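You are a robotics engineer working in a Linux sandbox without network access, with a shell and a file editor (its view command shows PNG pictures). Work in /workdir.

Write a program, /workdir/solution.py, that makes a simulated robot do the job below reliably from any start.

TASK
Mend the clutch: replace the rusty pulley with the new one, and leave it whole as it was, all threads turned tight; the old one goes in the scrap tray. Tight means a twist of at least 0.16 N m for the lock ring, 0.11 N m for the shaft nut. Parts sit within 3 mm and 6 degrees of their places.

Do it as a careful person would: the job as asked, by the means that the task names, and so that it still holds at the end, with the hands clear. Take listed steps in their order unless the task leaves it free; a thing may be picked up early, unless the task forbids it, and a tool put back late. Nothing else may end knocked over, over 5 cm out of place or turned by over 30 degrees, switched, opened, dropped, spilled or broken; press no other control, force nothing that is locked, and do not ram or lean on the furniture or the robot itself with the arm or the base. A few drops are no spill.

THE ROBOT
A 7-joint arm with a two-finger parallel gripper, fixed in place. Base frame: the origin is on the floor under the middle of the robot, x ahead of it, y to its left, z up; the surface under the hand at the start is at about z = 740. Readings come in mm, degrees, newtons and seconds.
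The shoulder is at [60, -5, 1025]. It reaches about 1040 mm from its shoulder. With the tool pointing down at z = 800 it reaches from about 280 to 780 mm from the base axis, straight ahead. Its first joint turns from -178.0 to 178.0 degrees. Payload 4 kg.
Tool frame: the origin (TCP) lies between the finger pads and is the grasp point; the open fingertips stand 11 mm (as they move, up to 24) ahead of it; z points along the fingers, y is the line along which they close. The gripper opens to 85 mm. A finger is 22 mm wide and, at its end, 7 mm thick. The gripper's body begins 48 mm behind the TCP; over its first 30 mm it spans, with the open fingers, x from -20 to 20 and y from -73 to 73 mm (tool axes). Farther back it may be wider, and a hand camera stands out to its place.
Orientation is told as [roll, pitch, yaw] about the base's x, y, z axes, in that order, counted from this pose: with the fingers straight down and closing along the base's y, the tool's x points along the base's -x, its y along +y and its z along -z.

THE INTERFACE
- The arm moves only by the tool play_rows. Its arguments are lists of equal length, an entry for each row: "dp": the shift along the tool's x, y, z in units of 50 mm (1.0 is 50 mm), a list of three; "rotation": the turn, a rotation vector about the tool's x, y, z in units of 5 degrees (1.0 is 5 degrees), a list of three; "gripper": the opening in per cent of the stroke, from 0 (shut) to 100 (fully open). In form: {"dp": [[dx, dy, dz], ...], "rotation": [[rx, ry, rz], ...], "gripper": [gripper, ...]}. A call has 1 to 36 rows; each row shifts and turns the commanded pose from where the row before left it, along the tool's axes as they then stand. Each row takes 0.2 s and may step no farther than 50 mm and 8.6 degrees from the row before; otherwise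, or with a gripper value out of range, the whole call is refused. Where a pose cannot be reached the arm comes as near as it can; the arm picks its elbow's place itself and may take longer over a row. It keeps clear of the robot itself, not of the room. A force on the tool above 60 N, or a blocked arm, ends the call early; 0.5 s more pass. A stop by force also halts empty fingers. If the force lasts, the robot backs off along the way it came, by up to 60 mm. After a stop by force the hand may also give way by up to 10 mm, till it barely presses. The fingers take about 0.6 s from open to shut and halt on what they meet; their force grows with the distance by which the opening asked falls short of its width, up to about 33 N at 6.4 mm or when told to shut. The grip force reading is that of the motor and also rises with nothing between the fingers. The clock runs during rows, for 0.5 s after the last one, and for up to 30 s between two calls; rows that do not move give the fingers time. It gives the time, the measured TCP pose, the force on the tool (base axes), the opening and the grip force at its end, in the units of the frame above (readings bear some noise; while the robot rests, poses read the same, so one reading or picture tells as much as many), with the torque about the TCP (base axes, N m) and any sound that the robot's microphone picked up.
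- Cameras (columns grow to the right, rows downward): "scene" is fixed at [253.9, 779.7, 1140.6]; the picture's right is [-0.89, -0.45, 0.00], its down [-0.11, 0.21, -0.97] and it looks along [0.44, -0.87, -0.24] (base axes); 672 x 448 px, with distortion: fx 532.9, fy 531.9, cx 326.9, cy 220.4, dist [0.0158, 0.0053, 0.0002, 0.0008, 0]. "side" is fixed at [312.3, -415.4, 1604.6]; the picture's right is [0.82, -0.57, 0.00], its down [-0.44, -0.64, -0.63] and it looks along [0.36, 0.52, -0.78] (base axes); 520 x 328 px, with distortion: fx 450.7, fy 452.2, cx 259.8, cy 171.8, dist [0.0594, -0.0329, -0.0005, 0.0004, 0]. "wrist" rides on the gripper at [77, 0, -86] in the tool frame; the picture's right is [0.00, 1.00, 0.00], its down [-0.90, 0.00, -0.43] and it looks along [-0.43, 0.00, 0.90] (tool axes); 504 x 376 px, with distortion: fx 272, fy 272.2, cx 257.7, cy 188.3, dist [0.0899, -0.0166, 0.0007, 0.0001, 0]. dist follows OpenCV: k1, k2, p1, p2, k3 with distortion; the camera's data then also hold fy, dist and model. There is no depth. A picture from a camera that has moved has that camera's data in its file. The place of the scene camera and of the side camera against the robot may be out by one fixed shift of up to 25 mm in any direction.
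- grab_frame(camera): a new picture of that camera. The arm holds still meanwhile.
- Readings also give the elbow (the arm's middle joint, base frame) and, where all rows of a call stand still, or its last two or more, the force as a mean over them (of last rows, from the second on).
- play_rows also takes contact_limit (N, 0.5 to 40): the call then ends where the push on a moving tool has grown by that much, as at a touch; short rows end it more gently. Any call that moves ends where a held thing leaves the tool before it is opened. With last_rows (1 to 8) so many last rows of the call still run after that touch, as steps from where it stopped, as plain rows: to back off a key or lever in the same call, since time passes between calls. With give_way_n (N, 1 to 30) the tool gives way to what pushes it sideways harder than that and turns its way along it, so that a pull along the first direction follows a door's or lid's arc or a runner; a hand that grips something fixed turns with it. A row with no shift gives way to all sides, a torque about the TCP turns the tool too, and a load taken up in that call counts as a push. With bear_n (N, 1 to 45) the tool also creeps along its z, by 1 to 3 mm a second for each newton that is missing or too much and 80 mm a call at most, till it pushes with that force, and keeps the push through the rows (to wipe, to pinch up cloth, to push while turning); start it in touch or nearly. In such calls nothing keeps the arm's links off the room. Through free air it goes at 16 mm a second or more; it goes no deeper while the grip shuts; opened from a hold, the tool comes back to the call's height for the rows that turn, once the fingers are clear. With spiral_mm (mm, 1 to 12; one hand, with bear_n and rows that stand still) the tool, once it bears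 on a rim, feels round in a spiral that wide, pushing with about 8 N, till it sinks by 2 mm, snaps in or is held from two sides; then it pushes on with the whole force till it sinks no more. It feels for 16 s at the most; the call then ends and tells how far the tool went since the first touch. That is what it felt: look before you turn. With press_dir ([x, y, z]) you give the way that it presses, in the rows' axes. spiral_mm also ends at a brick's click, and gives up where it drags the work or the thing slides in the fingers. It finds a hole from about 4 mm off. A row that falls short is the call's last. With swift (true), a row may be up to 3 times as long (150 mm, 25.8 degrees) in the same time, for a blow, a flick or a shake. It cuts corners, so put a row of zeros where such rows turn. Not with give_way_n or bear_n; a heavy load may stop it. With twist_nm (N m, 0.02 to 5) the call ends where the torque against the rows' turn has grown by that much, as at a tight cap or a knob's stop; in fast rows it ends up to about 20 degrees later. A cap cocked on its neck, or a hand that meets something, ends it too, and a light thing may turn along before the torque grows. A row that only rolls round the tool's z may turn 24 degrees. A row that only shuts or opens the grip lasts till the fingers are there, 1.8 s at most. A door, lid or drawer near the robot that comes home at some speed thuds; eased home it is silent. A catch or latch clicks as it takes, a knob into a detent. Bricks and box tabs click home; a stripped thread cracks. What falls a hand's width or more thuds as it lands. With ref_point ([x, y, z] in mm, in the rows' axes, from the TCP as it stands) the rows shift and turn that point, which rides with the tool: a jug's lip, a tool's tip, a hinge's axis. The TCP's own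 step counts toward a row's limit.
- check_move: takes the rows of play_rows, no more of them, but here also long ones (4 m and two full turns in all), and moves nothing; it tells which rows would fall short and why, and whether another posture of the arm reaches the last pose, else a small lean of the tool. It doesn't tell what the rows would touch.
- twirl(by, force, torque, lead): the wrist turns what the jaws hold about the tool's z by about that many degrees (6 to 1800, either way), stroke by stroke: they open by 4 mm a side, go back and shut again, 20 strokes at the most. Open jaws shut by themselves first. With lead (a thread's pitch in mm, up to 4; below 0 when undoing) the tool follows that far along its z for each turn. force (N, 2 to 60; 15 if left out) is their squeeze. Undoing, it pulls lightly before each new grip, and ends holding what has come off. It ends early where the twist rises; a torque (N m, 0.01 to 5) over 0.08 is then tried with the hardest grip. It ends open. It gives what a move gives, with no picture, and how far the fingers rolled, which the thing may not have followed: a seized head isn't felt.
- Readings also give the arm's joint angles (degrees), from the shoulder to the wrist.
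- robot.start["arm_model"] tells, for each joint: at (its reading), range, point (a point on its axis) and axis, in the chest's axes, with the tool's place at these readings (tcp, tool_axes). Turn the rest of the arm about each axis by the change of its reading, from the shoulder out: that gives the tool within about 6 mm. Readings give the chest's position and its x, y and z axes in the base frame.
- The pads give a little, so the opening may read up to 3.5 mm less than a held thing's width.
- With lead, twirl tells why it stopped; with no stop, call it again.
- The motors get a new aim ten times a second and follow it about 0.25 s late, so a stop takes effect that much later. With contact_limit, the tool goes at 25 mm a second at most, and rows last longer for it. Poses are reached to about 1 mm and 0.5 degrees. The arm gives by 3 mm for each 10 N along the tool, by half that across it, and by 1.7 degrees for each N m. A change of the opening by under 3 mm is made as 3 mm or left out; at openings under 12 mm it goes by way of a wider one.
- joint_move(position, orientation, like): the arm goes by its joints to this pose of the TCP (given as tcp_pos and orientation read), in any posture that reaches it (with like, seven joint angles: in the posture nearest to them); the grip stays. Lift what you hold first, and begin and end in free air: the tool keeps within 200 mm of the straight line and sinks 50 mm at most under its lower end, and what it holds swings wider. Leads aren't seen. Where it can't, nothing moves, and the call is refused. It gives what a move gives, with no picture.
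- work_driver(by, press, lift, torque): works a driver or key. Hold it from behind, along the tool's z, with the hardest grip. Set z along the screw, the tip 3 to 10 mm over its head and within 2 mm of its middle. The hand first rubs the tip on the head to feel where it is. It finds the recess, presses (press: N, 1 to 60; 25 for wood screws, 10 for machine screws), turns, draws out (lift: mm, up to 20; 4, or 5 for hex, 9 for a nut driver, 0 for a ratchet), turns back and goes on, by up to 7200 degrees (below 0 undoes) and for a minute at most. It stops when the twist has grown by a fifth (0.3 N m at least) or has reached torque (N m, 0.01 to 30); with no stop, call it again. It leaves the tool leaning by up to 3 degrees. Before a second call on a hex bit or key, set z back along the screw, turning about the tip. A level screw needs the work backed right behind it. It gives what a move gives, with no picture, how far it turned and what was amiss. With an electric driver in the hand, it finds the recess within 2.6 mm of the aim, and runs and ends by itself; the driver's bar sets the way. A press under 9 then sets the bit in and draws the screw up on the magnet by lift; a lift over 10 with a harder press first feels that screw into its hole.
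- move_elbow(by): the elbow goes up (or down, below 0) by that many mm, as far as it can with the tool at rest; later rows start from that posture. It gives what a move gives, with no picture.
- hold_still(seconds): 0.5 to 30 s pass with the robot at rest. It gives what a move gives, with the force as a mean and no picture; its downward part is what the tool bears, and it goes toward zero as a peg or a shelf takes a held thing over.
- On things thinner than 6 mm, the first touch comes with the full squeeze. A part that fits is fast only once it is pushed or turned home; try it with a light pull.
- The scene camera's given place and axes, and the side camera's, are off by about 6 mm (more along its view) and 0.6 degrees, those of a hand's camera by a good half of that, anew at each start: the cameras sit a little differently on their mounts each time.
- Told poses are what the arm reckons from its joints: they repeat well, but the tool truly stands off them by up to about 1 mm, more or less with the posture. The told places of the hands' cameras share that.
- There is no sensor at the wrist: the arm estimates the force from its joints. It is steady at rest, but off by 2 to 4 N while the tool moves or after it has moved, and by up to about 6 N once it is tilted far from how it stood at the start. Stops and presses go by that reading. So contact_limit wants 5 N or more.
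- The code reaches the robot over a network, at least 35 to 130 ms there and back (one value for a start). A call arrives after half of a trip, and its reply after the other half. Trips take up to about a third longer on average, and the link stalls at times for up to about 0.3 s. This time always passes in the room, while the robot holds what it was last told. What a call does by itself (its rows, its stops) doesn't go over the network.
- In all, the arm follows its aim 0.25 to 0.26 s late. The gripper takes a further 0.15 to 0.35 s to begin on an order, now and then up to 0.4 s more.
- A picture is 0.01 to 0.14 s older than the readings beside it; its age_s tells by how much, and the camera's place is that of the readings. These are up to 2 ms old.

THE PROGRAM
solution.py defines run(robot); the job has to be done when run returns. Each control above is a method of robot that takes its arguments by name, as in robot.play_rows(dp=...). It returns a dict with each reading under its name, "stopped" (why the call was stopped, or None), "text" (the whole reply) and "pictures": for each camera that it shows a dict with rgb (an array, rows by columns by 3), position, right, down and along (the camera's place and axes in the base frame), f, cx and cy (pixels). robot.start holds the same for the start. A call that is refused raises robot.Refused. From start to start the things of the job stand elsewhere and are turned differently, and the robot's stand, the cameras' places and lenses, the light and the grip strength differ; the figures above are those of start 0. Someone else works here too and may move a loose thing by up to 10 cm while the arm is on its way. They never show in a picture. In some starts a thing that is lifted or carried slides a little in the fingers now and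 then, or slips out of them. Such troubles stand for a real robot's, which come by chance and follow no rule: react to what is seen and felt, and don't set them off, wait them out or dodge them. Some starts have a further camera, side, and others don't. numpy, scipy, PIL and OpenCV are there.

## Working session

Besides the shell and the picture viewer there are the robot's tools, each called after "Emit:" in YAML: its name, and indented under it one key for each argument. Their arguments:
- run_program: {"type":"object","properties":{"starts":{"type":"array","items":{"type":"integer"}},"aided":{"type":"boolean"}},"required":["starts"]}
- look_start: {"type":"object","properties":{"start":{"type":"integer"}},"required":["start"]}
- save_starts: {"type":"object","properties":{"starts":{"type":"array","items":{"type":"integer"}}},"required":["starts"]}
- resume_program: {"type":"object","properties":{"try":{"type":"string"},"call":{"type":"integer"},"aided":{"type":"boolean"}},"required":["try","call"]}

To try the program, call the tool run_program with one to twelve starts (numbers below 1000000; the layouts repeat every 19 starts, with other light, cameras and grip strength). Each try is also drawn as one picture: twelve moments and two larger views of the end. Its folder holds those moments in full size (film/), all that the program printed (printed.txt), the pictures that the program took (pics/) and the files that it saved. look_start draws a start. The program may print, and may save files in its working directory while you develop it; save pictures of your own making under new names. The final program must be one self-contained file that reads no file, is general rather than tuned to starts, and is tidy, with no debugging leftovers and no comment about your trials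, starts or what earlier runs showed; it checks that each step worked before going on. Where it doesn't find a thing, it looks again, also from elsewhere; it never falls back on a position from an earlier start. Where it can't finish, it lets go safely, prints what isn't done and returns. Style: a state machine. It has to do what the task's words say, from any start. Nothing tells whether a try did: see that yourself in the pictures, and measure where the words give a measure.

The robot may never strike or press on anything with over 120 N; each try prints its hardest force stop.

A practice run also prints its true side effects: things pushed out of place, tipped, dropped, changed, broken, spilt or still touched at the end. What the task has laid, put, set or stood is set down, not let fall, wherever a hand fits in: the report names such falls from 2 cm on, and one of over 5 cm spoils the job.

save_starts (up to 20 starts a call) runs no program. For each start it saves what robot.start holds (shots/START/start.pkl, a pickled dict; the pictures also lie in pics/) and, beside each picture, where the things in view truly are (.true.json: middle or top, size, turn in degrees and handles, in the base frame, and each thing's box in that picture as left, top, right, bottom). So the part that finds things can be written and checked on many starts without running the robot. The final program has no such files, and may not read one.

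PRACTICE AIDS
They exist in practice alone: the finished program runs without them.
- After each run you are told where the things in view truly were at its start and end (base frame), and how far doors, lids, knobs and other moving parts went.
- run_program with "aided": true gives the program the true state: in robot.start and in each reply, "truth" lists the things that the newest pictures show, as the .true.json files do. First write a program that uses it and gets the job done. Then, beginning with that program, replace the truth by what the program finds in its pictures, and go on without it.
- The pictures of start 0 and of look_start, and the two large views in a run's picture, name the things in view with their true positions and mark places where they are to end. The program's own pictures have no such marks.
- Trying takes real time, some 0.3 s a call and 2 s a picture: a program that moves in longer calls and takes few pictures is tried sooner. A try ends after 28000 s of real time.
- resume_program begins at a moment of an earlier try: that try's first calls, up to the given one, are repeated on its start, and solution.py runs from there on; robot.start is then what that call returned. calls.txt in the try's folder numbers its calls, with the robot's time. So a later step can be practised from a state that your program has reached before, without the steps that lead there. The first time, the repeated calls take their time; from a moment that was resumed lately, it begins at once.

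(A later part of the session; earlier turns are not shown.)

```bash
cd /workdir; cat src/b_vision.py; cat src/c_arm.py
```

```text
# ---------------------------------------------------------------- seeing

def grid(middle, half, pixel, frame=LEVEL):
    y, x = np.mgrid[-half:half + 1, -half:half + 1] * pixel
    return middle + x[..., None] * frame[:, 0] + y[..., None] * frame[:, 1]


def project(picture, points):
    """Where points show in a picture, as column + 1j * row, and whether they are in view."""
    rays = points - picture["position"]
    far = np.maximum(rays @ picture["along"], 1.0)
    u, v = rays @ picture["right"] / far, rays @ picture["down"] / far
    k1, k2, p1, p2, k3 = picture.get("dist", [0.0] * 5)
    r2 = np.minimum(u * u + v * v, 3.0)
    radial = 1 + r2 * (k1 + r2 * (k2 + r2 * k3))
    column = picture["cx"] + picture["f"] * (u * radial + 2 * p1 * u * v + p2 * (r2 + 2 * u * u))
    row = picture["cy"] + picture.get("fy", picture["f"]) * (v * radial + p1 * (r2 + 2 * v * v) + 2 * p2 * u * v)
    rows, columns = picture["log"].shape[:2]
    return column + 1j * row, (r2 < 3) & (column > 1) & (column < columns - 2) & (row > 1) & (row < rows - 2)


def sample(image, pixels):
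    return cv2.remap(image, pixels.real.astype(np.float32), pixels.imag.astype(np.float32), cv2.INTER_LINEAR,
                     borderMode=cv2.BORDER_REPLICATE)


def plan_view(picture, middle, half, pixel, frame=LEVEL):
    """A square of a plane, redrawn as if seen from straight above, and what of it is in view."""
    pixels, seen = project(picture, grid(middle, half, pixel, frame))
    return sample(picture["log"], pixels), seen


def fit_scores(picture, looks, middle, half, pixel, frame):
    """For each place round the middle, how well a thing there fits the picture (up to 1)."""
    blur = np.linalg.norm(middle - picture["position"]) / picture["f"]
    spread = max(0.6 * pixel, 0.4 * blur)

    def survey(circle):
        radius, height = circle
        margin = int((radius + 3 * spread) / pixel) + 2
        view, seen = plan_view(picture, middle + height * frame[:, 2], half + margin, pixel, frame)
        y, x = np.mgrid[-margin:margin + 1, -margin:margin + 1] * pixel
        band = np.exp(-0.5 * ((np.hypot(x, y) - radius) / spread) ** 2)
        return view, seen, band / band.sum(), 2 * np.arctan2(y, x)

    def along(field, band):
        margin = len(band) // 2
        return cv2.filter2D(field, -1, band)[margin:-margin, margin:-margin]

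    edge = tint = 0.0
    for circle in looks.edges:
        view, seen, band, doubled = survey(circle)
        gy, gx = np.gradient(cv2.GaussianBlur(view, (0, 0), 0.7), pixel / blur, axis=(0, 1))
        xx, yy, xy = (gx * gx).mean(2), (gy * gy).mean(2), (gx * gy).mean(2)
        weight = seen / (xx + yy + 0.07 ** 2)
        edge += along((xx - yy) * weight, band * np.cos(doubled)) + along(2 * xy * weight, band * np.sin(doubled))
    for circle, weights in looks.tints:
        view, _, band, _ = survey(circle)
        tint += along(view @ weights, band)
    return edge / len(looks.edges) * (tint >= looks.least_tint)


def find_round(picture, looks, near, within, frame=LEVEL, allowed=None):
    """The best fitting place within a distance of a guess, in the guess's plane, and its score."""
    blur = np.linalg.norm(near - picture["position"]) / picture["f"]
    for pixel in (blur, 0.5 * blur):
        half = int(within / pixel) + 1
        places = grid(near, half, pixel, frame)
        scores = fit_scores(picture, looks, near, half, pixel, frame) * (allowed(places) if allowed else 1)
        near, within = places[np.unravel_index(scores.argmax(), scores.shape)], 2.5 * pixel
    return near, float(scores.max())


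def find_in_depth(picture, looks, near, within, depth, frame=LEVEL):
    """Like find_round, but it also tries places nearer to the camera and farther from it."""
    ray = (near - picture["position"]) / np.linalg.norm(near - picture["position"])
    for steps, within in ((np.arange(-depth, depth + 0.1, 2.0), within), (np.arange(-1.5, 1.6, 0.5), 1.0)):
        near, score = max((find_round(picture, looks, near + ray * step, within, frame) for step in steps),
                          key=lambda fit: fit[1])
    return near, score


def edge_field(picture, blur):
    """The direction across the edges of a picture, doubled, as two channels; flat places come to zero."""
    gy, gx = np.gradient(picture["log"], axis=(0, 1))
    doubled = ((gx + 1j * gy) ** 2).mean(2) / ((gx * gx + gy * gy).mean(2) + 0.07 ** 2)
    return cv2.GaussianBlur(np.dstack([doubled.real, doubled.imag]).astype(np.float32), (0, 0), blur)


def pose_scores(picture, edges, looks, places, axes):
    """How well a thing fits the picture in each of many poses (up to 1)."""
    first = np.cross([0.0, 1.0, 0.0], axes)
    first /= np.linalg.norm(first, axis=1, keepdims=True)
    angles = np.linspace(0, 2 * np.pi, 24, endpoint=False)[:, None]
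    spokes = np.cos(angles) * first[:, None] + np.sin(angles) * np.cross(axes, first)[:, None]

    def outline(circle):
        return project(picture, (places + circle[1] * axes)[:, None] + circle[0] * spokes)

    edge = tint = 0.0
    for circle in looks.edges:
        pixels, seen = outline(circle)
        tangent = np.roll(pixels, 1, 1) - np.roll(pixels, -1, 1)
        across = -(tangent / (np.abs(tangent) + 1e-6)) ** 2
        found = sample(edges, pixels)
        edge += (seen * (found[..., 0] * across.real + found[..., 1] * across.imag)).mean(1)
    for circle, weights in looks.tints:
        tint += sample(picture["log"], outline(circle)[0]).mean(1) @ weights
    return edge / len(looks.edges) * np.where(tint >= looks.least_tint, 1.0, 0.5)


def find_pose(pictures, looks, near, within):
    """The place in a box, the low side and the tilt that best fit several pictures, and their score."""
    random = np.random.default_rng(0)
    limits = np.array([*within, 0.5, 0.5])
    poses = random.uniform(-1, 1, (60000, 5)) * limits
    poses[:, 3:] *= random.uniform(0, 1, (len(poses), 1)) ** 2
    for blur, spread, kept in ((4, 3, 1000), (3, 2.5, 500), (2, 1.5, 200), (2, 1.2, 100), (1, 0.7, 50), (1, 0.5, 20),
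                               (0.5, 0.3, 10), (0.5, 0.15, 5), (0.5, 0, 1)):
        axes = np.column_stack([poses[:, 3:], np.ones(len(poses))])
        axes /= np.linalg.norm(axes, axis=1, keepdims=True)
        scores = np.zeros(len(poses))
        for picture in pictures:
            edges = edge_field(picture, blur)
            for batch in np.array_split(np.arange(len(poses)), 12):
                scores[batch] += pose_scores(picture, edges, looks, near + poses[batch, :3], axes[batch])
        best = poses[np.argsort(-scores)[:kept]]
        jitter = random.normal(0, spread, (10 * kept + 1000, 5)) * [1, 1, 1, 0.04, 0.04]
        poses = np.concatenate([best, np.clip(np.resize(best, jitter.shape) + jitter, -limits, limits)])
    x, y, z, east, north = best[0]
    return (near + [x, y, z], math.degrees(math.atan2(north, east)), math.degrees(math.atan(math.hypot(east, north))),
            float(scores.max()) / len(pictures))


def rivet_angle(picture, place):
    """The direction of one of the three rivets of the drive plate."""
    angles = np.radians(np.arange(0, 360, 2.0))
    spokes = np.stack([np.cos(angles), np.sin(angles), 0 * angles], 1)
    pixels, _ = project(picture, place + 5 * UP + np.arange(38, 43.1)[:, None, None] * spokes)
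    brightness = sample(picture["log"], pixels).mean((0, 2)).reshape(3, -1).sum(0)
    return 2.0 * np.argmax(brightness + np.roll(brightness, 1) + np.roll(brightness, -1))


def find_tray(picture, near, within):
    """The middle of a red square of the tray's size, or None."""
    pixel = 2.0
    half = int((within + 110) / pixel)
    view, seen = plan_view(picture, near + 10 * UP, half, pixel)
    red = seen & (view[..., 0] - view[..., 1] > 0.62) & (view[..., 1] - view[..., 2] < 0.3)
    red = cv2.morphologyEx(red.astype(np.uint8), cv2.MORPH_OPEN, np.ones((3, 3), np.uint8))
    best, best_fill = None, 0.85
    for outline in cv2.findContours(red, cv2.RETR_EXTERNAL, cv2.CHAIN_APPROX_SIMPLE)[0]:
        (x, y), sides, _ = cv2.minAreaRect(outline)
        if 135 < min(sides) * pixel and max(sides) * pixel < 180:
            fill = cv2.contourArea(cv2.convexHull(outline)) / (sides[0] * sides[1])
            if fill > best_fill:
                best, best_fill = near + pixel * np.array([x - half, y - half, 0.0]), fill
    return best


def is_bare(picture, spot, half):
    """Whether a square of the table is in view and of one tint all over."""
    view, seen = plan_view(picture, spot, int(half / 2), 2.0)
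    tints = cv2.GaussianBlur(view, (0, 0), 1.5) @ np.stack([YELLOW, RED], 1)
    return bool(seen.all() and np.abs(tints - np.median(tints, axis=(0, 1))).max() < 0.17)


def prepared(picture, shift):
    """A picture with its camera's place put right, and its colours made fit for comparing."""
    log = np.log(picture["rgb"].astype(np.float32) + 20)
    return dict(picture, position=np.asarray(picture["position"]) + shift, log=cv2.GaussianBlur(log, (0, 0), 0.6))


# ---------------------------------------------------------------- moving

class Arm:
    """Moves the hand through poses and keeps the latest readings."""

    def __init__(self, robot):
        self.robot = robot
        self.note(robot.start)
        self.aim = self.pos, self.rot
        self.opening = min(self.width, STROKE)
        self.camera_shift = np.zeros(3)

    def note(self, reply):
        self.reply = reply
        self.pos = np.array(reply["tcp_pos"], float)
        self.rot = Rotation.from_euler("xyz", reply["orientation"], degrees=True).as_matrix() @ FINGERS_DOWN
        self.width = reply["gripper_width"]
        self.stopped = reply["stopped"] or ""

    @property
    def yaw(self):
        """The hand's yaw, counted on past a full turn as the wrist has it."""
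        wrist = self.reply["joint angles"][6] + bearing(self.pos) + 180
        return wrist + (yaw_of(self.rot) - wrist + 180) % 360 - 180

    def look(self):
        picture = self.robot.grab_frame(camera="wrist")["pictures"]["wrist"]
        #D D.keep(picture, self)
        return prepared(picture, self.rot @ self.camera_shift)

    def follow(self, poses, openings=None, step=25.0, swing=8.0, rest=0, **options):
        """Runs through poses (position, axes); tells whether it got to the last one unstopped."""
        pos, rot = self.aim
        rows = []
        for (goal, goal_rot), opening in zip(poses, openings or [self.opening] * len(poses)):
            twist = Rotation.from_matrix(rot.T @ goal_rot).as_rotvec()
            count = max(1, math.ceil(max(np.linalg.norm(goal - pos) / step, np.degrees(np.linalg.norm(twist)) / swing)))
            for i in range(count):
                axes = rot @ Rotation.from_rotvec(twist * i / count).as_matrix()
                rows.append(((axes.T @ (goal - pos) / count / 50).tolist(), (np.degrees(twist) / count / 5).tolist(),
                             float(np.clip(100 * opening / STROKE, 0, 100))))
            pos, rot, self.opening = goal, goal_rot, opening
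        rows += [([0, 0, 0], [0, 0, 0], rows[-1][2])] * rest
        for first in range(0, len(rows), 36):
            shifts, turns, grips = (list(column) for column in zip(*rows[first:first + 36]))
            self.note(self.robot.play_rows(dp=shifts, rotation=turns, gripper=grips, **options))
            if self.stopped:
                #D "force on the tool changed" in self.stopped or print("   stop:", self.stopped[:60], self.pos)
                self.aim = self.pos, self.rot
                return False
        self.aim = pos, rot
        return True

    def move(self, *poses, opening=None, step=25.0):
        """Goes through free air, and takes up the drift between the aim and the readings."""
        openings = None if opening is None else [opening] * len(poses)
        for _ in range(2):
            if not self.follow(poses, openings, step, rest=1):
                raise Setback("the hand was stopped on its way")
            poses = poses[-1:]
            goal, goal_rot = poses[0]
            miss = Rotation.from_matrix(self.rot @ goal_rot.T).as_rotvec()
            if np.linalg.norm(self.pos - goal) < 4 and np.degrees(np.linalg.norm(miss)) < 2:
                self.aim = (goal + self.pos) / 2, Rotation.from_rotvec(miss / 2).as_matrix() @ goal_rot
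                return
            self.aim = self.pos, self.rot
        raise Setback("the hand does not get to its goal")

    def shift(self, by, **options):
        return self.follow([(self.aim[0] + by, self.aim[1])], **options)

    def roll(self, angle, rise=0.0, **options):
        """Turns the upright hand, clockwise from above for a positive angle."""
        pos, rot = self.aim
        return self.follow([(pos + share * rise * UP, turn(UP, -share * angle) @ rot) for share in (0.5, 1)], **options)

    def grip(self, opening):
        self.follow([self.aim], [opening], rest=2)

    def feel_to(self, height, limit=6.0):
        """Sinks or rises to a height unless it twice meets something; tells whether it met anything."""
        pos, rot = self.aim
        touched = None
        for _ in range(5):
            if self.follow([(np.array([pos[0], pos[1], height]), rot)], step=2.0, contact_limit=limit):
                return False
            self.aim = np.array([pos[0], pos[1], self.pos[2]]), rot
            if touched is not None and abs(touched - self.pos[2]) < 0.8:
                break
            touched = self.pos[2]
        return True

    def feel_in(self, force, width):
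        """Bears down and feels round for the hole."""
        self.follow([self.aim], rest=3, bear_n=force, spiral_mm=width)
        self.aim = self.pos, self.rot

    def twirl(self, **options):
        self.note(self.robot.twirl(**options))
        self.aim = self.pos, self.rot
        self.opening = 0.0 if self.reply["gripper_force"] > 5 else self.width
        #D print("   twirl", options, self.pos, round(self.yaw), self.width, self.reply.get("fingers rolled"), self.stopped[:90])
        return abs(self.reply.get("fingers rolled") or 0.0)

    def unwind(self, pos, rot):
        """Goes to a pose by the joints, into the plain posture with the elbow up."""
        angles = Rotation.from_matrix(rot @ FINGERS_DOWN).as_euler("xyz", degrees=True)
        like = [bearing(pos), 40, 0, 65, 0, 75, (angles[2] - bearing(pos)) % 360 - 180]
        self.note(self.robot.joint_move(position=pos.tolist(), orientation=angles.tolist(), like=like))
        self.aim = self.pos, self.rot
        if self.stopped:
            raise Setback("the arm was stopped on its way")
        self.aim = pos, rot


class Hook:
    """Steers the hand from one side of the compressor by the tip of its lower finger.

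    The tip stands `out` from the axis and `up` from the pulley's seat; the fingers
    point toward the heading `side`, downward by `slope`, and are `gap` apart.
    """

    def __init__(self, arm, axis, **stance):
        self.arm, self.axis, self.stance = arm, axis, stance

    def pose(self, out, up, slope, side, gap):
        rot = lean(side, 90 - slope) @ upright(side + 90)
        return self.axis - out * heading(side) + up * UP - rot @ [0, gap / 2, tip_ahead(gap)], rot

    def plan(self, rows, **stance):
        """The stances on the way to a new one, row by row."""
        old, self.stance = self.stance, {**self.stance, **stance}
        return [{key: old[key] + (self.stance[key] - old[key]) * i / rows for key in old} for i in range(1, rows + 1)]

    def run(self, steps, rest=0, grip=None):
        """Runs through stances; grip is an opening, None to keep it, or "gap" to follow the gap."""
        openings = [step["gap"] if grip == "gap" else self.arm.opening if grip is None else grip for step in steps]
        self.arm.follow([self.pose(**step) for step in steps], openings, rest=rest)
        #D D.hook(self)

    def to(self, rows, rest=0, grip=None, **stance):
        self.run(self.plan(rows, **stance), rest, grip)

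    @property
    def slope(self):
        return -math.degrees(math.asin(self.arm.rot[2, 2]))

    @property
    def tip(self):
        """Where the tip is, as (out, up)."""
        arm = self.arm
        tip = arm.pos + arm.rot @ [0, arm.width / 2, tip_ahead(arm.width)] - self.axis
        return -tip @ heading(self.stance["side"]), tip[2]

    def at_rim(self, place, frame, bite, gap=THICK):
        """The pose in which the fingers reach `bite` over the near rim of a pulley."""
        side = self.stance["side"]
        rot = frame @ lean(side, 90) @ upright(side + 90)
        tip = place - frame @ ((RIM - bite) * heading(side) + (gap - THICK) / 2 * UP)
        return tip - rot @ [0, gap / 2, tip_ahead(gap)], rot
```

```bash
cd /workdir; sed -n 1,430p src/d_job.py
```

```text
# ---------------------------------------------------------------- the job

class Job:
    """The states of the repair, and the skills that they share."""

    def __init__(self, robot):
        self.arm = Arm(robot)
        self.nut = Part("shaft nut", NUT_LOOKS, seat=54.0, height=9.0, width=14.1, depth=26.0,
                        pitch=1.25, turns=6.0, tight=0.11)
        self.plate = Part("drive plate", PLATE_LOOKS, seat=26.7, height=27.0, width=28.1, depth=38.0, shelf=12.7)
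        self.ring = Part("lock ring", RING_LOOKS, seat=26.0, height=9.0, width=42.2, depth=24.0,
                         pitch=1.5, turns=3.0, tight=0.16)
        self.rusty = Part("rusty pulley", RUSTY_LOOKS, seat=0.0, height=THICK, width=37.2, depth=35.0, aside=29.3)
        self.new = Part("new pulley", NEW_LOOKS, seat=0.0, height=THICK, width=37.2, depth=35.0, aside=29.3)
        self.held = None
        self.axis = None          # the middle of the pulley's seat
        self.tray = None
        self.rivets = None        # how the drive plate stood at first
        self.spots = {}           # where the parts wait
        self.spare_spots = []
        self.stages = {           # the states from which work starts anew after a setback
            self.survey: (None, "finding the clutch"),
            self.remove_nut: (self.nut, "taking off the shaft nut"),
            self.remove_plate: (self.plate, "taking off the drive plate"),
            self.remove_ring: (self.ring, "taking off the lock ring"),
            self.loosen_pulley: (self.rusty, "putting the rusty pulley in the scrap tray"),
            self.fetch_pulley: (self.new, "fitting the new pulley"),
            self.fit_ring: (self.ring, "screwing the lock ring tight"),
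            self.fit_plate: (self.plate, "fitting the drive plate"),
            self.fit_nut: (self.nut, "screwing the shaft nut tight"),
            self.inspect: (self.rusty, "the last check"),
        }
        self.stage = self.survey

    # ---- getting about

    @property
    def side(self):
        """The heading along which the arm can point the fingers level at the clutch."""
        return bearing(self.axis) + 65

    @property
    def low_side(self):
        """The heading toward which a pulley leans when it rests askew on the nose."""
        return bearing(self.axis) + 100

    def gate(self, point):
        """Where the way to or from a point comes to the height that clears the clutch."""
        away = (point - self.axis) * [1, 1, 0]
        gate = self.axis + away * min(1.0, 150 / max(np.linalg.norm(away), 1.0))
        gate[2] = max(point[2], self.axis[2] + (SHAFT_TIP + self.held.depth + 15 if self.held else CLEAR))
        return drawn_in(gate, FINGERS_DOWN)[0]

    def travel(self, pos, rot, opening=None):
        arm = self.arm
        way = [(pos, rot)]
        spin = wrist_yaw(yaw_of(rot), pos) - arm.yaw
        over = apart(arm.pos, pos) > 25 or abs(spin) > 20 and apart(pos, self.axis) > 40
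        if over or abs(spin) > 120:
            start, end = (self.gate(arm.pos), self.gate(pos)) if over else (arm.pos, pos)
            way[:0] = [(start + (end - start) * share, upright(arm.yaw + spin * share)) for share in (0, 0.5, 1)]
        arm.move(*way, opening=opening)
        self.check_held()

    def holds(self, part):
        return abs(self.arm.width - part.width) < 3

    def check_held(self):
        if self.held and not self.holds(self.held):
            raise Setback(f"the {self.held.name} has left the hand")

    def overview(self, point, height):
        """A picture of a place on the table from above."""
        self.travel(*drawn_in(point + [-0.14 * height, 0, height], lean(0, 12) @ upright(180)), STROKE)
        return self.arm.look()

    # ---- loose parts

    def find_loose(self, picture, part, near, within):
        """Like find_round, but only where a part can lie: off the compressor and before the leaflet."""
        def allowed(places):
            away = places - self.axis
            return (np.hypot(away[..., 0], away[..., 1]) > RIM - 3 + part.radius) & (away[..., 0] < 150)

        return find_round(picture, part.looks, near, within, allowed=allowed)

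    def grip_pose(self, part, place, frame=LEVEL):
        """The pose of the hand that holds a part; it leans outward where the arm is too short."""
        plain, ahead, shift = frame @ upright(part.yaw), tip_ahead(part.width), 11 * sin(part.skew)
        rot = plain @ turn([0, 1, 0], -part.skew)
        pos = place - plain @ [shift, part.aside, part.depth - ahead + shift] - ahead * rot[:, 2]
        foot = place - plain @ [0, part.aside + part.width / 2, 0]
        swing = lean_to_reach(pos + HOVER * UP, rot)
        return foot + swing @ (pos - foot), swing @ rot

    def choose_grip(self, part, place, yaw, frame=LEVEL, skews=(0, 12, 25)):
        """Settles on a yaw and a skew that keep the hand off the compressor and the wrist off its stop."""
        for skew, change in itertools.product(skews, (0, 180, 60, -60, 120, -120, 30, -30, 150, -150)):
            part.yaw, part.skew = yaw + change, skew
            pos, rot = self.grip_pose(part, place, frame)
            x, y, z = (pos + HAND_OUTLINE @ rot.T - self.axis).T
            if 12 < (part.yaw - bearing(pos)) % 360 < 348 and np.all((np.hypot(x, y) > RIM + 10) | (z > 42)):
                return pos, rot
        raise Setback(f"the hand has no room at the {part.name}")

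    def see(self, part, within):
        """Where the camera, from close by, puts a loose part; None if it is not there."""
        place, score = self.find_loose(self.arm.look(), part, part.place, within)
        #D print("   see", part.name, place, round(score, 2))
        return place if score > part.looks.least_score else None

    def hover(self, part, change):
        """Comes over a loose part and follows it till it lies still."""
        for _ in range(8):
            pos, rot = self.choose_grip(part, part.place, part.plain_yaw(part.place) + change)
            self.travel(pos + HOVER * UP, rot, part.width + 16)
            place = self.see(part, 45)
            if place is None:
                raise Setback(f"the {part.name} is not where it was")
            place -= (rot @ part.error) * [1, 1, 0]
            moved, part.place = apart(place, part.place), place
            if moved < 2.5:
                return
        raise Setback(f"the {part.name} is not found lying still")

    def pick(self, part):
        """Lands the open fingertips beside a loose part to learn its height, then grips and lifts it."""
        arm = self.arm
        for change in (0, 0, 0, 60, -60):
            self.hover(part, change)
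            pos, rot = self.grip_pose(part, part.place)
            toe = (rot @ [11, -arm.width / 2, tip_ahead(arm.width)])[2]
            landing = part.place[2] + part.shelf - toe
            arm.move((np.array([pos[0], pos[1], landing + part.height - part.shelf + 5]), rot), step=10)
            arm.feel_to(landing - 14)
            error = arm.pos[2] - landing
            #D print("   landing error", round(error, 1))
            if TABLE_TOP - 4 < part.place[2] + error - self.axis[2] < TRAY_FLOOR + 7:
                part.place = part.place + error * UP
            if abs(error) < 3:
                arm.move((pos + error * UP, rot), step=5)
                self.take(part)
                arm.shift(15 * UP, step=4)
                arm.shift((HOVER - 15) * UP, step=10)
                self.check_held()
                return
            arm.move((pos + HOVER * UP, rot))
        raise Setback(f"the fingers do not get round the {part.name}")

    def take(self, part):
        self.arm.grip(0)
        #D print("   take", part.name, self.arm.pos, self.arm.width, self.arm.reply["gripper_force"])
        if not self.holds(part):
            raise Setback(f"the {part.name} is not gripped")
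        self.held = part
        #D D.taken(self)

    def let_go(self, by=12):
        #D D.armed = None
        self.arm.grip(self.held.width + by)
        self.held.skew, self.held = 0.0, None

    def lay(self, part, place):
        """Sets the held part down, and sees where it lies."""
        arm = self.arm
        pos, rot = self.choose_grip(part, place, part.plain_yaw(place), skews=[part.skew])
        self.travel(pos + HOVER * UP, rot)
        arm.move((pos + 14 * UP, rot), step=10)
        landed = arm.feel_to(pos[2] - 10)
        self.check_held()
        #D print("   lay error", round(arm.pos[2] - pos[2], 1))
        if not landed or arm.pos[2] > pos[2] + 13:
            self.spare_spots.append(self.spots[part])
            self.spots[part] = self.spare_spots.pop(0)
            raise Setback(f"the {part.name} finds no footing")
        part.place = place + (arm.pos - pos) * [1, 1, 0]
        self.let_go()
        arm.move((pos + HOVER * UP, rot), step=10)
        seen = self.see(part, 20)
        if seen is None:
            raise Setback(f"the {part.name} does not lie where it was laid")
        if apart(seen, part.place) < 2.5:
            part.error = rot.T @ (seen - part.place)
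        else:
            part.place = seen

    def park(self, part):
        """Sees to it that a part which is off the clutch lies on its spot."""
        if not self.held and apart(part.place, self.spots[part]) > 30:
            self.pick(part)
        if self.held:
            self.lay(part, self.spots[part])

    def has_slid(self, part):
        """Whether the held part no longer sits in the hand as it was taken."""
        expected = self.arm.pos + self.arm.rot @ [0, part.aside, part.depth]
        place, score = find_round(self.arm.look(), part.looks, expected, 10)
        #D print("   in hand", part.name, self.arm.rot.T @ (place - expected), round(score, 2))
        return score < 0.7 * part.looks.least_score or apart(place, expected) > 3.5

    # ---- parts on the clutch

    def on_axis(self, height, yaw=180.0):
        return self.axis + height * UP, upright(yaw)

    def recentre(self, part):
        """Looks at the uppermost part on the clutch, and follows the axis if it has moved."""
        for _ in range(4):
            self.travel(*self.on_axis(part.seat + part.height + 60), STROKE)
            place, score = find_round(self.arm.look(), part.looks, self.axis + part.level * UP, 110)
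            #D print("   recentre", part.name, place, round(score, 2))
            if score < part.looks.least_score:
                return False
            moved = apart(place, self.axis)
            if moved > 1:
                self.axis = place - part.level * UP
            if moved < 4:
                return True
        return False

    def top_height(self, height, opening, yaw=180.0):
        """Feels with the fingertips for a top that should stand at a height; tells where it does."""
        arm = self.arm
        pos, rot = self.on_axis(height + tip_ahead(opening), yaw)
        self.travel(pos + 45 * UP, rot, opening)
        arm.move((pos + 12 * UP, rot), step=10)
        arm.feel_to(pos[2] - 16)
        found = arm.pos[2] - tip_ahead(opening) - self.axis[2]
        arm.shift(20 * UP, step=10)
        #D print("   top", height, round(found, 1))
        return found

    def surround(self, part):
        """Brings the open fingers to either side of a part on the clutch."""
        pos, rot = self.on_axis(part.level + part.depth)
        self.travel(pos + 32 * UP, rot, part.width + 16)
        self.arm.move((pos + 14 * UP, rot), step=10)
        if self.arm.feel_to(pos[2]) and self.arm.pos[2] > pos[2] + 2.5:
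            raise Setback(f"the fingers do not get round the {part.name}")
        if part is self.nut:
            self.face_flats()

    def is_fast(self):
        """Tries what the jaws hold with a light pull."""
        arm = self.arm
        before = arm.aim
        start = arm.pos[2]
        pulled = arm.follow([(np.array([*before[0][:2], start + 8]), before[1])], step=2, rest=1)
        fast = pulled and arm.pos[2] < start + 3.5
        #D print("   pull", round(arm.pos[2] - start, 1), arm.reply["force"])
        if fast:
            arm.follow([before], step=3)
        self.check_held()
        return fast

    def face_flats(self):
        """Turns the hand till its open jaws face two flats of the nut."""
        arm = self.arm
        for _ in range(5):
            arm.grip(0)
            faced = arm.width < self.nut.width + 0.8
            arm.grip(self.nut.width + 10)
            if faced:
                return
            arm.roll(-13)

    def rewind(self, part):
        """Centres the open fingers on a part on its thread, with room for the wrist to turn."""
        self.arm.grip(part.width + 10)
        self.travel(*self.on_axis(part.level + part.depth, bearing(self.axis) + 80 + (self.arm.yaw - bearing(self.axis) - 80) % 60))

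    def unscrew(self, part):
        """Twirls a part up its thread, and does the last turn stroke by stroke, trying it with a pull."""
        arm = self.arm
        self.surround(part)
        while part.undone < part.turns - 1.4 and "come off" not in arm.stopped:
            if part.undone:
                self.rewind(part)
            by = 360 * min(2, round(part.turns - 0.8 - part.undone))
            part.undone += max(arm.twirl(by=-by, force=20, lead=-part.pitch), 180) / 360
        for _ in range(round(2 * part.turns) + 2):
            if "come off" in arm.stopped:
                self.take(part)
            else:
                self.rewind(part)
                self.take(part)
                arm.roll(-200, rise=0.55 * part.pitch)
                part.undone = min(part.undone + 0.55, part.turns)
            if not self.is_fast():
                self.draw_off(part)
                return
            self.let_go(10)
        raise Setback(f"the {part.name} does not come off")

    def draw_off(self, part):
        met = self.arm.feel_to(self.axis[2] + SHAFT_TIP + part.depth + 10, limit=14)
        self.check_held()
        if met:
            raise Setback(f"the {part.name} hangs on the shaft")

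    def bring(self, part, pos, rot):
        """Fetches a loose part and holds it at a pose; one that sits askew in the fingers is taken anew."""
        for _ in range(4):
            self.pick(part)
            if not part.skew:
                self.travel(pos, rot)
                if not self.has_slid(part):
                    return
            self.lay(part, self.spots[part])
        raise Setback(f"the {part.name} keeps sliding in the fingers")

    def start_thread(self, part):
        arm = self.arm
        self.bring(part, *self.on_axis(SHAFT_TIP + part.depth + 14))
        part.undone = part.turns
        pos, rot = self.on_axis(part.level + part.depth)
        arm.move((pos + 10 * UP, rot), step=8)
        for attempt in range(3):
            arm.feel_to(pos[2] - 8)
            self.check_held()
            #D print("   thread met", arm.pos - pos)
            if attempt or arm.pos[2] > pos[2] + 2.5:
                arm.feel_in(6, 3)
            arm.shift(-3 * UP, step=1.5)
            arm.roll(120)
            if self.is_fast():
                self.let_go(10)
                part.place, part.undone = None, part.turns - 0.33
                return
            arm.move((pos + 8 * UP, rot))
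        raise Setback(f"the {part.name} does not take its thread")

    def run_down(self, part):
        """Turns a started part down to its seat and tightens it."""
        arm = self.arm
        for _ in range(3):
            self.surround(part)
            for _ in range(5):
                turned = arm.twirl(by=720, force=20, lead=part.pitch, torque=1.3 * part.tight)
                seated, part.undone = "twist" in arm.stopped, max(part.undone - turned / 360, 0)
                self.rewind(part)
                if seated:
                    break
            twist = self.tighten(part)
            arm.move(self.on_axis(part.seat + part.depth + 30), opening=part.width + 10, step=10)
            top = part.seat + part.height
            gap = self.top_height(top, max(part.width - 12, 10.4)) - top
            if twist >= 1.4 * part.tight and abs(gap) < 1.5:
                print(f"The {part.name} is down and holds a twist of {twist:.2f} N m.")
                part.undone = 0.0
                return
            if not -1.5 < gap < part.turns * part.pitch + 1.5:
                break
            part.undone = max(gap, 0) / part.pitch
        raise Setback(f"the {part.name} does not get tight")

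    def tighten(self, part):
        """Turns on in small steps; gives the most twist that the thread held at rest."""
        arm = self.arm
        most = 0.0
        for _ in range(7):
            arm.grip(0)
            arm.roll(5 if part is self.nut else 8, swing=2, rest=2)
            loaded = arm.reply["ft_torque"][2]
            #D w = arm.width
            arm.grip(part.width + 10)
            most = max(most, loaded - arm.reply["ft_torque"][2])
            #D print("   twist", round(loaded - arm.reply["ft_torque"][2], 2), round(arm.yaw, 1), w, D.truth(part.name))
            if most >= 1.9 * part.tight:
                break
        return most

    # ---- the pulleys

    def perch(self, away=0.0, height=PERCH_HEIGHT, tilt=PERCH_TILT, turned=0.0):
        """Place and axes of a leaning pulley over the nose."""
        side = self.low_side + turned
        return self.axis + away * heading(side) + height * UP, lean(side, -tilt)

    def by_wall(self, part, place, frame, turned=0.0):
        """The pose of the hand that holds a pulley by its low wall, one finger in its bore."""
        rot = frame @ upright(self.low_side + turned + 90)
        return place - rot @ [0, part.aside, part.depth], rot

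    def find_perched(self, part):
        """Where the pulley is if it rests askew on the nose, else None."""
        place, frame = self.perch()
        pos, rot = self.by_wall(part, place, frame)
        self.travel(pos - 50 * rot[:, 2], rot, part.width + 7)
        picture = self.arm.look()
        found, score = find_round(picture, part.looks, place, 6, frame)
        _, seated = find_round(picture, part.looks, self.axis, 6)
        #D print("   perched", part.name, frame.T @ (found - place), round(score, 2), round(seated, 2))
        return found if score > max(part.looks.least_score, seated) else None

    def unperch(self, part, place, tilt=PERCH_TILT, turned=0.0):
        """Takes a leaning pulley by its wall and threads it off the shaft."""
        arm = self.arm
        pos, rot = self.by_wall(part, place, self.perch(tilt=tilt, turned=turned)[1], turned)
        beside = pos - 1.5 * rot[:, 1]
        self.travel(beside - 50 * rot[:, 2], rot, part.width + 7)
        arm.move((beside - 22 * rot[:, 2], rot), step=10)
        arm.follow([(beside, rot)], step=2, contact_limit=7)
        #D print("   bore", rot.T @ (arm.pos - pos), arm.reply["force"])
        if np.linalg.norm(arm.pos - pos) > 6:
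            raise Setback("the finger does not get into the bore")
        arm.follow([(pos, rot)], [part.width + 2], step=1)
        self.take(part)
        way = ((0.5, 32, 18), (3.5, 34, 15), (4.5, 38, 9), (5.5, 45, 0), (6, 75, 0))
        if not arm.follow([self.by_wall(part, *self.perch(*pose, turned), turned) for pose in way], step=2.5, swing=2):
            raise Setback(f"the {part.name} does not come off the shaft")
        self.check_held()

    def look_at_tray(self):
        """Finds the tray anew, and tells whether the rusty pulley lies in it."""
        for height in (300, 370):
            picture = self.overview(self.tray, height)
            tray = find_tray(picture, self.tray, 150)
            if tray is not None:
                self.tray = tray
                place, score = find_round(picture, RUSTY_LOOKS, tray, 45)
                #D print("   in tray", tray, place - tray, round(score, 2))
                return score > RUSTY_LOOKS.least_score and apart(place, tray) < 27
        raise Setback("the scrap tray is nowhere to be seen")

    def scrap(self):
        """Sees to it that the rusty pulley, held or loose, gets into the tray."""
        for _ in range(4):
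            if self.held:
```

```bash
cd /workdir; sed -n 431,860p src/d_job.py
```

```text
                self.lay(self.rusty, self.tray + 5 * heading(bearing(self.tray)))
            if self.look_at_tray():
                return
            self.pick(self.rusty)
        raise Setback("the rusty pulley does not get into the tray")

    def hook_from(self, **stance):
        hook = Hook(self.arm, self.axis, side=self.side, **stance)
        self.travel(*self.on_axis(CLEAR + 10, self.side + 90))
        self.arm.unwind(self.axis - 110 * heading(self.side) + (CLEAR + 20) * UP, upright(self.side + 90))
        self.arm.move(hook.pose(**hook.stance), opening=stance["gap"])
        return hook

    def back_out(self):
        """Takes the open hand away from the side of the clutch and sets it upright."""
        self.arm.shift(-25 * self.arm.rot[:, 2], step=5)
        self.arm.move(Hook(self.arm, self.axis).pose(70, CLEAR - 20, 55, self.side, self.arm.opening),
                      (self.axis - 70 * heading(self.side) + (CLEAR + 10) * UP, upright(self.side + 90)), step=12)

    def jack_up(self, hook):
        """Works the old pulley up: one fingertip under its rim, the other pad on the shaft's end."""
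        arm = self.arm
        hook.to(6, 2, up=12)
        hook.to(6, 1, out=50, up=-4.5)
        hook.to(5, 1, out=44.5)
        hook.to(8, out=43, up=0.5)
        hook.to(4, 2, grip=78, gap=78)
        hook.to(2, 3, grip=62, gap=77)

        def span(slope, rise):
            return (RIM + 4) * sin(slope) + (SHAFT_TIP - rise) * cos(slope)

        def shortfall():
            return (span(hook.slope, 0) - arm.width) / cos(hook.slope)

        def stance(slope, rise):
            bite = min(3 + rise / 2, 8)
            return dict(slope=slope, gap=span(slope, rise + zero) - 0.5,
                        out=46 - bite * cos(slope), up=1.5 + rise - bite * sin(slope))

        zero = shortfall()
        for stroke in range(10):
            rise = shortfall() - zero
            #D print("   rise", round(rise, 1), round(zero, 1))
            if not 58 < arm.width < 82:
                break
            if rise > 13 - 0.7 * stroke:
                return
            steps = hook.plan(2, **stance(56.5, rise))
            steps += hook.plan(10 if stroke else 5, side=self.side + (15 if stroke % 2 else -15), **stance(59, rise + 0.5))
            hook.run(steps, grip=arm.width - 13)
        raise Setback("the rusty pulley does not rise")

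    def pinch_raised(self, hook):
        """Swings the hand level without letting the pulley down, and shuts it on the rim."""
        arm = self.arm
        out, up = hook.tip
        edge = up + (RIM - out) * math.tan(math.radians(hook.stance["slope"]))

        def toe(slope):
            return edge - 5.7 * math.tan(math.radians(slope))

        hook.to(5, side=self.side, out=39, up=toe(hook.stance["slope"]) + 2, gap=arm.width)
        for slope in (52, 46, 40, 34, 28):
            span = 46 * sin(slope) + (SHAFT_TIP - toe(slope)) * cos(slope)
            grip = min(span, arm.width + 1) - 4
            hook.to(3, grip=grip, gap=span if slope > 37 else grip, slope=slope, out=38, up=toe(slope) + 2.5)
        for slope in (18, 9, 0):
            hook.to(4, slope=slope, out=hook.tip[0] - 5, up=toe(slope) + 2)
        hook.to(6, 1, out=hook.tip[0] - 7)
        for gap in (55, 42, 31):
            hook.to(4, 1, grip="gap", gap=gap, out=hook.tip[0] - 4)
        hook.to(2, 3, grip=0, gap=THICK)
        if hook.tip[0] > RIM - 3:
            raise Setback("the rusty pulley is not caught by its rim")

    def lift_off(self, hook):
        """Draws the pinched pulley to the top of the nose; a light pull and a nodding hand keep it from binding."""
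        out, goal = hook.tip
        hook.to(3, 1, out=out - 0.8, up=goal)
        for _ in range(12):
            up = hook.tip[1]
            if abs(self.arm.width - THICK) > 2.5:
                raise Setback("the rusty pulley is not held by its rim")
            if up > PERCH_HEIGHT - 3:
                return
            if goal > up + 4:
                goal = up - 1
            steps = []
            for _ in range(4):
                goal = min(goal + 1.2, PERCH_HEIGHT)
                steps += hook.plan(3, slope=4, up=goal) + hook.plan(4, slope=-5.5)
            hook.run(steps)
        raise Setback("the rusty pulley binds on the nose")

    # ---- parts that have gone astray

    def free_hand(self):
        """Puts down what the hand still holds and takes it clear; tells whether a part was laid on its spot."""
        arm, part = self.arm, self.held
        if part and self.holds(part):
            place = arm.pos + arm.rot @ [0, part.aside, part.depth]
            if apart(place, self.axis) > 15 or place[2] > self.axis[2] + SHAFT_TIP:
                self.lay(part, self.spots[part])
                return True
            arm.feel_to(self.axis[2] + part.seat + part.depth - 3)
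        if part:
            part.place, part.skew, self.held = arm.pos, 0.0, None
        #D D.armed = None
        arm.grip(min(arm.width + 10, STROKE))
        if arm.rot[2, 2] > -cos(28) and np.linalg.norm(arm.pos - self.axis) < 110:
            self.back_out()
        elif arm.pos[2] < self.axis[2] + CLEAR - 10:
            arm.shift(-35 * arm.rot[:, 2], step=7)
            arm.move((self.gate(arm.pos), upright(arm.yaw)))
        return False

    def sightings(self, part, near):
        """Boxes in which a part may lie on the table, as seen from several sides in turn."""
        for offset in ([0, 0], [-110, 0], [0, 130], [0, -130], [110, 0], [-110, 200], [-110, -200]):
            x, y = near[:2] + offset
            middle = np.array([np.clip(x, 400, self.axis[0] + 20), y, self.axis[2] + BOARD_TOP])
            place, score = self.find_loose(self.overview(middle, 280), part, middle, 190)
            #D print("   sighting", part.name, place, round(score, 2))
            if score > 0.6 * part.looks.least_score:
                yield place + 5 * UP, (15, 15, 20)

    def close_ups(self, point):
        """Pictures of a place from three sides."""
        height = 90 if apart(point, self.axis) > 200 else self.axis[2] + CLEAR - point[2]
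        swing = lean_to_reach(point + height * UP)
        poses = [(point + swing @ UP * height, swing @ upright(bearing(point) + yaw)) for yaw in (300, 180, 60)]
        self.travel(*poses[0], STROKE)
        pictures = [self.arm.look()]
        for pose in poses[1:]:
            self.arm.move(pose)
            pictures.append(self.arm.look())
        return pictures

    def locate(self, part, near):
        """The place, low side and tilt of a part that was last near a point."""
        boxes = [[(self.axis + (part.seat + 15) * UP, (50, 50, 40))], self.sightings(part, near)]
        for middle, within in itertools.chain(*(boxes if apart(near, self.axis) < 90 else boxes[::-1])):
            place, low_side, tilt, score = find_pose(self.close_ups(middle), part.looks, middle, within)
            #D print("   pose", part.name, place, round(low_side), round(tilt), round(score, 2), D.truth(part.name))
            if score > part.looks.least_score + 0.1:
                return place, low_side, tilt
        raise Setback(f"the {part.name} is nowhere to be seen")

    def salvage(self, part, place, low_side, tilt):
        """Takes a part as it has come to rest; one that is fast on its thread is left there."""
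        arm = self.arm
        off_axis, frame = apart(place, self.axis), lean(low_side, -tilt)
        if part.aside and off_axis < 20:
            self.unperch(part, place, tilt, (low_side - self.low_side + 180) % 360 - 180)
            return
        pos, rot = self.choose_grip(part, place, low_side + 90 if part.aside else bearing(place, self.axis) + 180, frame)
        self.travel(pos - HOVER * rot[:, 2], rot, part.width + 14)
        arm.move((pos - 18 * rot[:, 2], rot), step=10)
        arm.follow([(pos, rot)], step=2, contact_limit=7)
        self.take(part)
        if off_axis > 14:
            arm.shift(20 * UP, step=4)
        elif part.pitch and self.is_fast():
            self.let_go(10)
            self.axis, part.place = np.array([*place[:2], self.axis[2]]), None
            part.undone = np.clip((place[2] - self.axis[2] - part.seat) / part.pitch, 0, part.turns)
        else:
            arm.follow([self.grip_pose(part, place + 8 * UP, frame),
                        self.grip_pose(part, np.array([*self.axis[:2], place[2] + 13]))], step=2, swing=2)
            self.draw_off(part)

    # ---- the states: each does one step and names the next

    def survey(self):
        arm = self.arm
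        for x, y in ((610, 30), (610, 230), (610, -170), (480, 30), (480, 280), (480, -220)):
            arm.unwind(np.array([x, y, TABLE + 370]), lean(0, 12) @ upright(180))
            guess = np.array([x + 50, y, TABLE - TABLE_TOP + self.plate.seat])
            place, score = find_round(arm.look(), PLATE_LOOKS, guess, 260)
            #D print("   survey", place, round(score, 2))
            if score > PLATE_LOOKS.least_score:
                self.axis = place - self.plate.seat * UP
                break
        else:
            raise Setback("the clutch is nowhere to be seen")
        board = self.axis + BOARD_TOP * UP
        picture = self.overview(board, 360)
        self.tray = find_tray(picture, self.axis + TRAY_FLOOR * UP, 330)
        self.new.place, score = self.find_loose(picture, self.new, board, 360)
        #D print("   tray", self.tray, "new", self.new.place, round(score, 2))
        if score < NEW_LOOKS.least_score:
            self.new.place = self.locate(self.new, board + [0, 150, 0])[0]
        if self.tray is None:
            raise Setback("the scrap tray is nowhere to be seen")
        front = self.axis + [-250, 0, TABLE_TOP]
        picture = self.overview(front, 330)
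        spots = [front + [0, y, 0] for y in (0, 125, -125, 250, -250)]
        spots.sort(key=lambda spot: not is_bare(picture, spot, 58))
        #D print("   bare", [is_bare(picture, s, 58) for s in spots])
        self.spots = dict(zip((self.nut, self.ring, self.plate, self.new, self.rusty), spots))
        self.spare_spots = [board + [-110, y, 0] for y in (-180, 180)]
        return self.measure

    def measure(self):
        """Finds the axis by touch, and learns from it how the hand's camera sits."""
        arm, plate = self.arm, self.plate
        arm.camera_shift = np.zeros(3)
        for _ in range(3):
            self.travel(*self.on_axis(SHAFT_TIP + 55), STROKE)
            picture = arm.look()
            place, _ = find_round(picture, PLATE_LOOKS, self.axis + plate.seat * UP, 110)
            moved, self.axis = apart(place, self.axis), place - plate.seat * UP
            if moved < 5:
                break
        seen, score = find_in_depth(picture, PLATE_LOOKS, place, 4, 18)
        #D print("   plate", place, seen, round(score, 2))
        if score < 2 * PLATE_LOOKS.least_score or moved >= 5:
            raise Setback("the clutch is not seen from close by")
        view, self.rivets = arm.rot, rivet_angle(picture, seen)
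        top = self.top_height(plate.seat + plate.shelf, 46)
        if abs(top - plate.seat - plate.shelf) > 8:
            raise Setback("the drive plate is not felt where it was seen")
        self.axis[2] += top - plate.seat - plate.shelf
        for yaw in (180, 270, 180):
            arm.move(self.on_axis(plate.seat + plate.depth + 1, yaw), opening=46, step=10)
            arm.grip(0)
            if abs(arm.width - plate.width) > 2:
                raise Setback("the hub is not felt where it was seen")
            across = arm.rot[:, 1] * [1, 1, 0]
            self.axis = self.axis + across * ((arm.pos - self.axis) @ across)
            #D print("   hub", self.axis, arm.width, arm.reply["force"], arm.reply["gripper_force"])
            arm.grip(46)
        arm.camera_shift = view.T @ (self.axis + plate.seat * UP - seen)
        #D print("   camera", arm.camera_shift)
        return self.remove_nut

    def remove_nut(self):
        if self.nut.place is None:
            self.recentre(self.plate)
            self.unscrew(self.nut)
        self.park(self.nut)
        return self.remove_plate

    def remove_plate(self):
        if self.plate.place is None:
            self.recentre(self.plate)
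            self.surround(self.plate)
            self.take(self.plate)
            self.draw_off(self.plate)
        self.park(self.plate)
        return self.remove_ring

    def remove_ring(self):
        if self.ring.place is None:
            self.recentre(self.ring)
            self.unscrew(self.ring)
        self.park(self.ring)
        return self.loosen_pulley

    def loosen_pulley(self):
        """The pulley is too wide for the jaws: it is jacked up and left askew on the nose."""
        if self.rusty.place is not None:
            return self.scrap_pulley
        self.recentre(self.rusty)
        hook = self.hook_from(out=52, up=67, slope=58, gap=STROKE)
        self.jack_up(hook)
        self.pinch_raised(hook)
        self.lift_off(hook)
        bite = RIM - hook.tip[0]
        way = ((0, 31, -3), (-0.5, 31.5, 7), (-0.5, 31.5, 14), (0, 31, PERCH_TILT), (0, 29, PERCH_TILT))
        self.arm.follow([hook.at_rim(*self.perch(*pose), bite) for pose in way], step=2, swing=2)
        self.arm.follow([hook.at_rim(*self.perch(), bite, gap) for gap in (30, 35, 40)], [30, 35, 40], rest=1)
        self.back_out()
        return self.scrap_pulley

    def scrap_pulley(self):
        self.look_at_tray()
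        if self.rusty.place is None:
            place = self.find_perched(self.rusty)
            if place is None:
                raise Setback("the rusty pulley has not stayed up")
            self.unperch(self.rusty, place)
            #D self.has_slid(self.rusty)
        else:
            self.pick(self.rusty)
        self.scrap()
        return self.fetch_pulley

    def fetch_pulley(self):
        """Threads the new pulley over the shaft, and leaves it askew on the nose."""
        arm, new = self.arm, self.new
        if new.place is not None:
            #D self.travel(*self.on_axis(CLEAR), STROKE); arm.look()
            self.bring(new, *self.by_wall(new, *self.perch(6, 80, 0)))
            way = ((5.5, 44, 0), (4.5, 37, 10), (3.5, 33, 16), (0, 30, PERCH_TILT), (0, 27, PERCH_TILT))
            if not arm.follow([self.by_wall(new, *self.perch(*pose)) for pose in way], step=2, swing=2, rest=1):
                raise Setback("the new pulley does not get onto the nose")
            #D print("   perch lag", arm.pos - arm.aim[0], arm.reply["force"])
            self.check_held()
            self.let_go(6)
            new.place = None
            arm.shift(-35 * arm.rot[:, 2], step=5)
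        return self.seat_pulley

    def seat_pulley(self):
        """Levels the pulley by its rim, and lets it down on the lower finger."""
        arm, new = self.arm, self.new
        if self.find_perched(new) is not None:
            hook = self.hook_from(out=60, up=92, slope=55, gap=50)
            perch = self.perch(0.5, PERCH_HEIGHT, 21)
            arm.move(hook.at_rim(*perch, -15, 50), step=10)
            arm.follow([hook.at_rim(*perch, 8, 50)], step=4, rest=1)
            arm.follow([hook.at_rim(*perch, 8, gap) for gap in (44, 38, 32, THICK)], [44, 38, 32, 0], rest=3)
            #D D.hook(hook)
            if abs(arm.width - THICK) > 2.5:
                raise Setback("the new pulley is not caught by its rim")
            way = ((-0.8, 31.5, 19), (-1.1, 31, 15), (-1.3, 30, 11), (-1.5, 29, 7), (0, 27.3, 3), (0, 25, 0), (0, 22, 0))
            arm.follow([hook.at_rim(*self.perch(*pose), 8) for pose in way], step=1.5, swing=1)
            hook.stance.update(out=RIM - 8, up=22, slope=0, gap=THICK)
            hook.to(3, 2, grip="gap", gap=34, slope=0, up=23.5)
            hook.to(6, 1, out=44)
            hook.to(20, 1, up=4.7)
            self.back_out()
        if abs(self.top_height(THICK, 44) - THICK) > 1.5:
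            raise Setback("the new pulley is not on its seat")
        return self.fit_ring

    def fit_ring(self):
        if self.ring.place is not None:
            self.recentre(self.new)
            self.start_thread(self.ring)
        self.run_down(self.ring)
        return self.fit_plate

    def fit_plate(self):
        arm, plate = self.arm, self.plate
        if plate.place is not None:
            self.recentre(self.ring)
            self.bring(plate, *self.on_axis(SHAFT_TIP + plate.depth + 8))
            home = self.axis[2] + plate.seat + plate.depth
            for _ in range(4):
                arm.feel_to(home - 6)
                self.check_held()
                #D print("   plate at", arm.pos - self.axis, round(arm.pos[2] - home, 1))
                if arm.pos[2] < home + 2:
                    break
                arm.feel_in(8, 3)
            self.let_go(16)
            plate.place = None
        shelf = plate.seat + plate.shelf
        if abs(self.top_height(shelf, 46) - shelf) > 1.5:
            raise Setback("the drive plate is not on its seat")
        for _ in range(3):
            if not self.recentre(plate):
                raise Setback("the drive plate is not on the shaft")
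            off = (rivet_angle(arm.look(), self.axis + plate.seat * UP) - self.rivets + 60) % 120 - 60
            #D print("   rivets off", off)
            if abs(off) < 3:
                break
            self.surround(plate)
            self.take(plate)
            arm.roll(off, swing=4)
            self.let_go(16)
        return self.fit_nut

    def fit_nut(self):
        if self.nut.place is not None:
            self.recentre(self.plate)
            self.start_thread(self.nut)
        self.run_down(self.nut)
        return self.inspect

    def inspect(self):
        if not self.recentre(self.plate):
            raise Setback("the clutch is not seen whole")
        self.scrap()
        print("The clutch is mended, and the rusty pulley lies in the scrap tray.")
        return None

    def recover(self):
        """Frees the hand and finds the part at work, so that its stage can start anew."""
        part = self.stages[self.stage][0]
        if self.axis is None or self.free_hand() or part is None:
            return self.stage
        place, low_side, tilt = self.locate(part, self.axis if part.place is None else part.place)
        height = place[2] - self.axis[2]
        part.place, part.error = place, np.zeros(3)
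        if part.aside and tilt < 10 and height > -5:
            self.top_height(height + THICK, 70, low_side + 90 + 180 * (cos(low_side + 90 - bearing(place)) > 0))
            part.place = None
        elif part is self.plate and tilt < 5 and abs(height - part.seat) < 3:
            part.place = None
        elif tilt > 10 or height > TRAY_FLOOR + 10:
            self.salvage(part, place, low_side, tilt)
            if self.held:
                self.lay(part, self.spots[part])
        return self.stage

    def give_up(self):
        stages = list(self.stages)
        print("Not done:", "; ".join(self.stages[stage][1] for stage in stages[stages.index(self.stage):]) + ".")
        if self.axis is not None:
            self.free_hand()
        return None


def run(robot):
    #D robot = D.wrap(robot)
    job = Job(robot)
    setbacks = Counter()
    state = job.survey
    #D state = D.resume(job) or state
    while state:
        #D D.state(job, state)
        if state in job.stages:
            job.stage = state
        try:
            state = state()
        except (Setback, robot.Refused) as setback:
            print(f"Setback: {setback}.")
            setbacks[job.stage] += 1
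            if setbacks[job.stage] < MOST_SETBACKS:
                state = job.recover
            else:
                state = job.give_up if setbacks[job.stage] < MOST_SETBACKS + 2 else None
    #D D.state(job, job.give_up)
```

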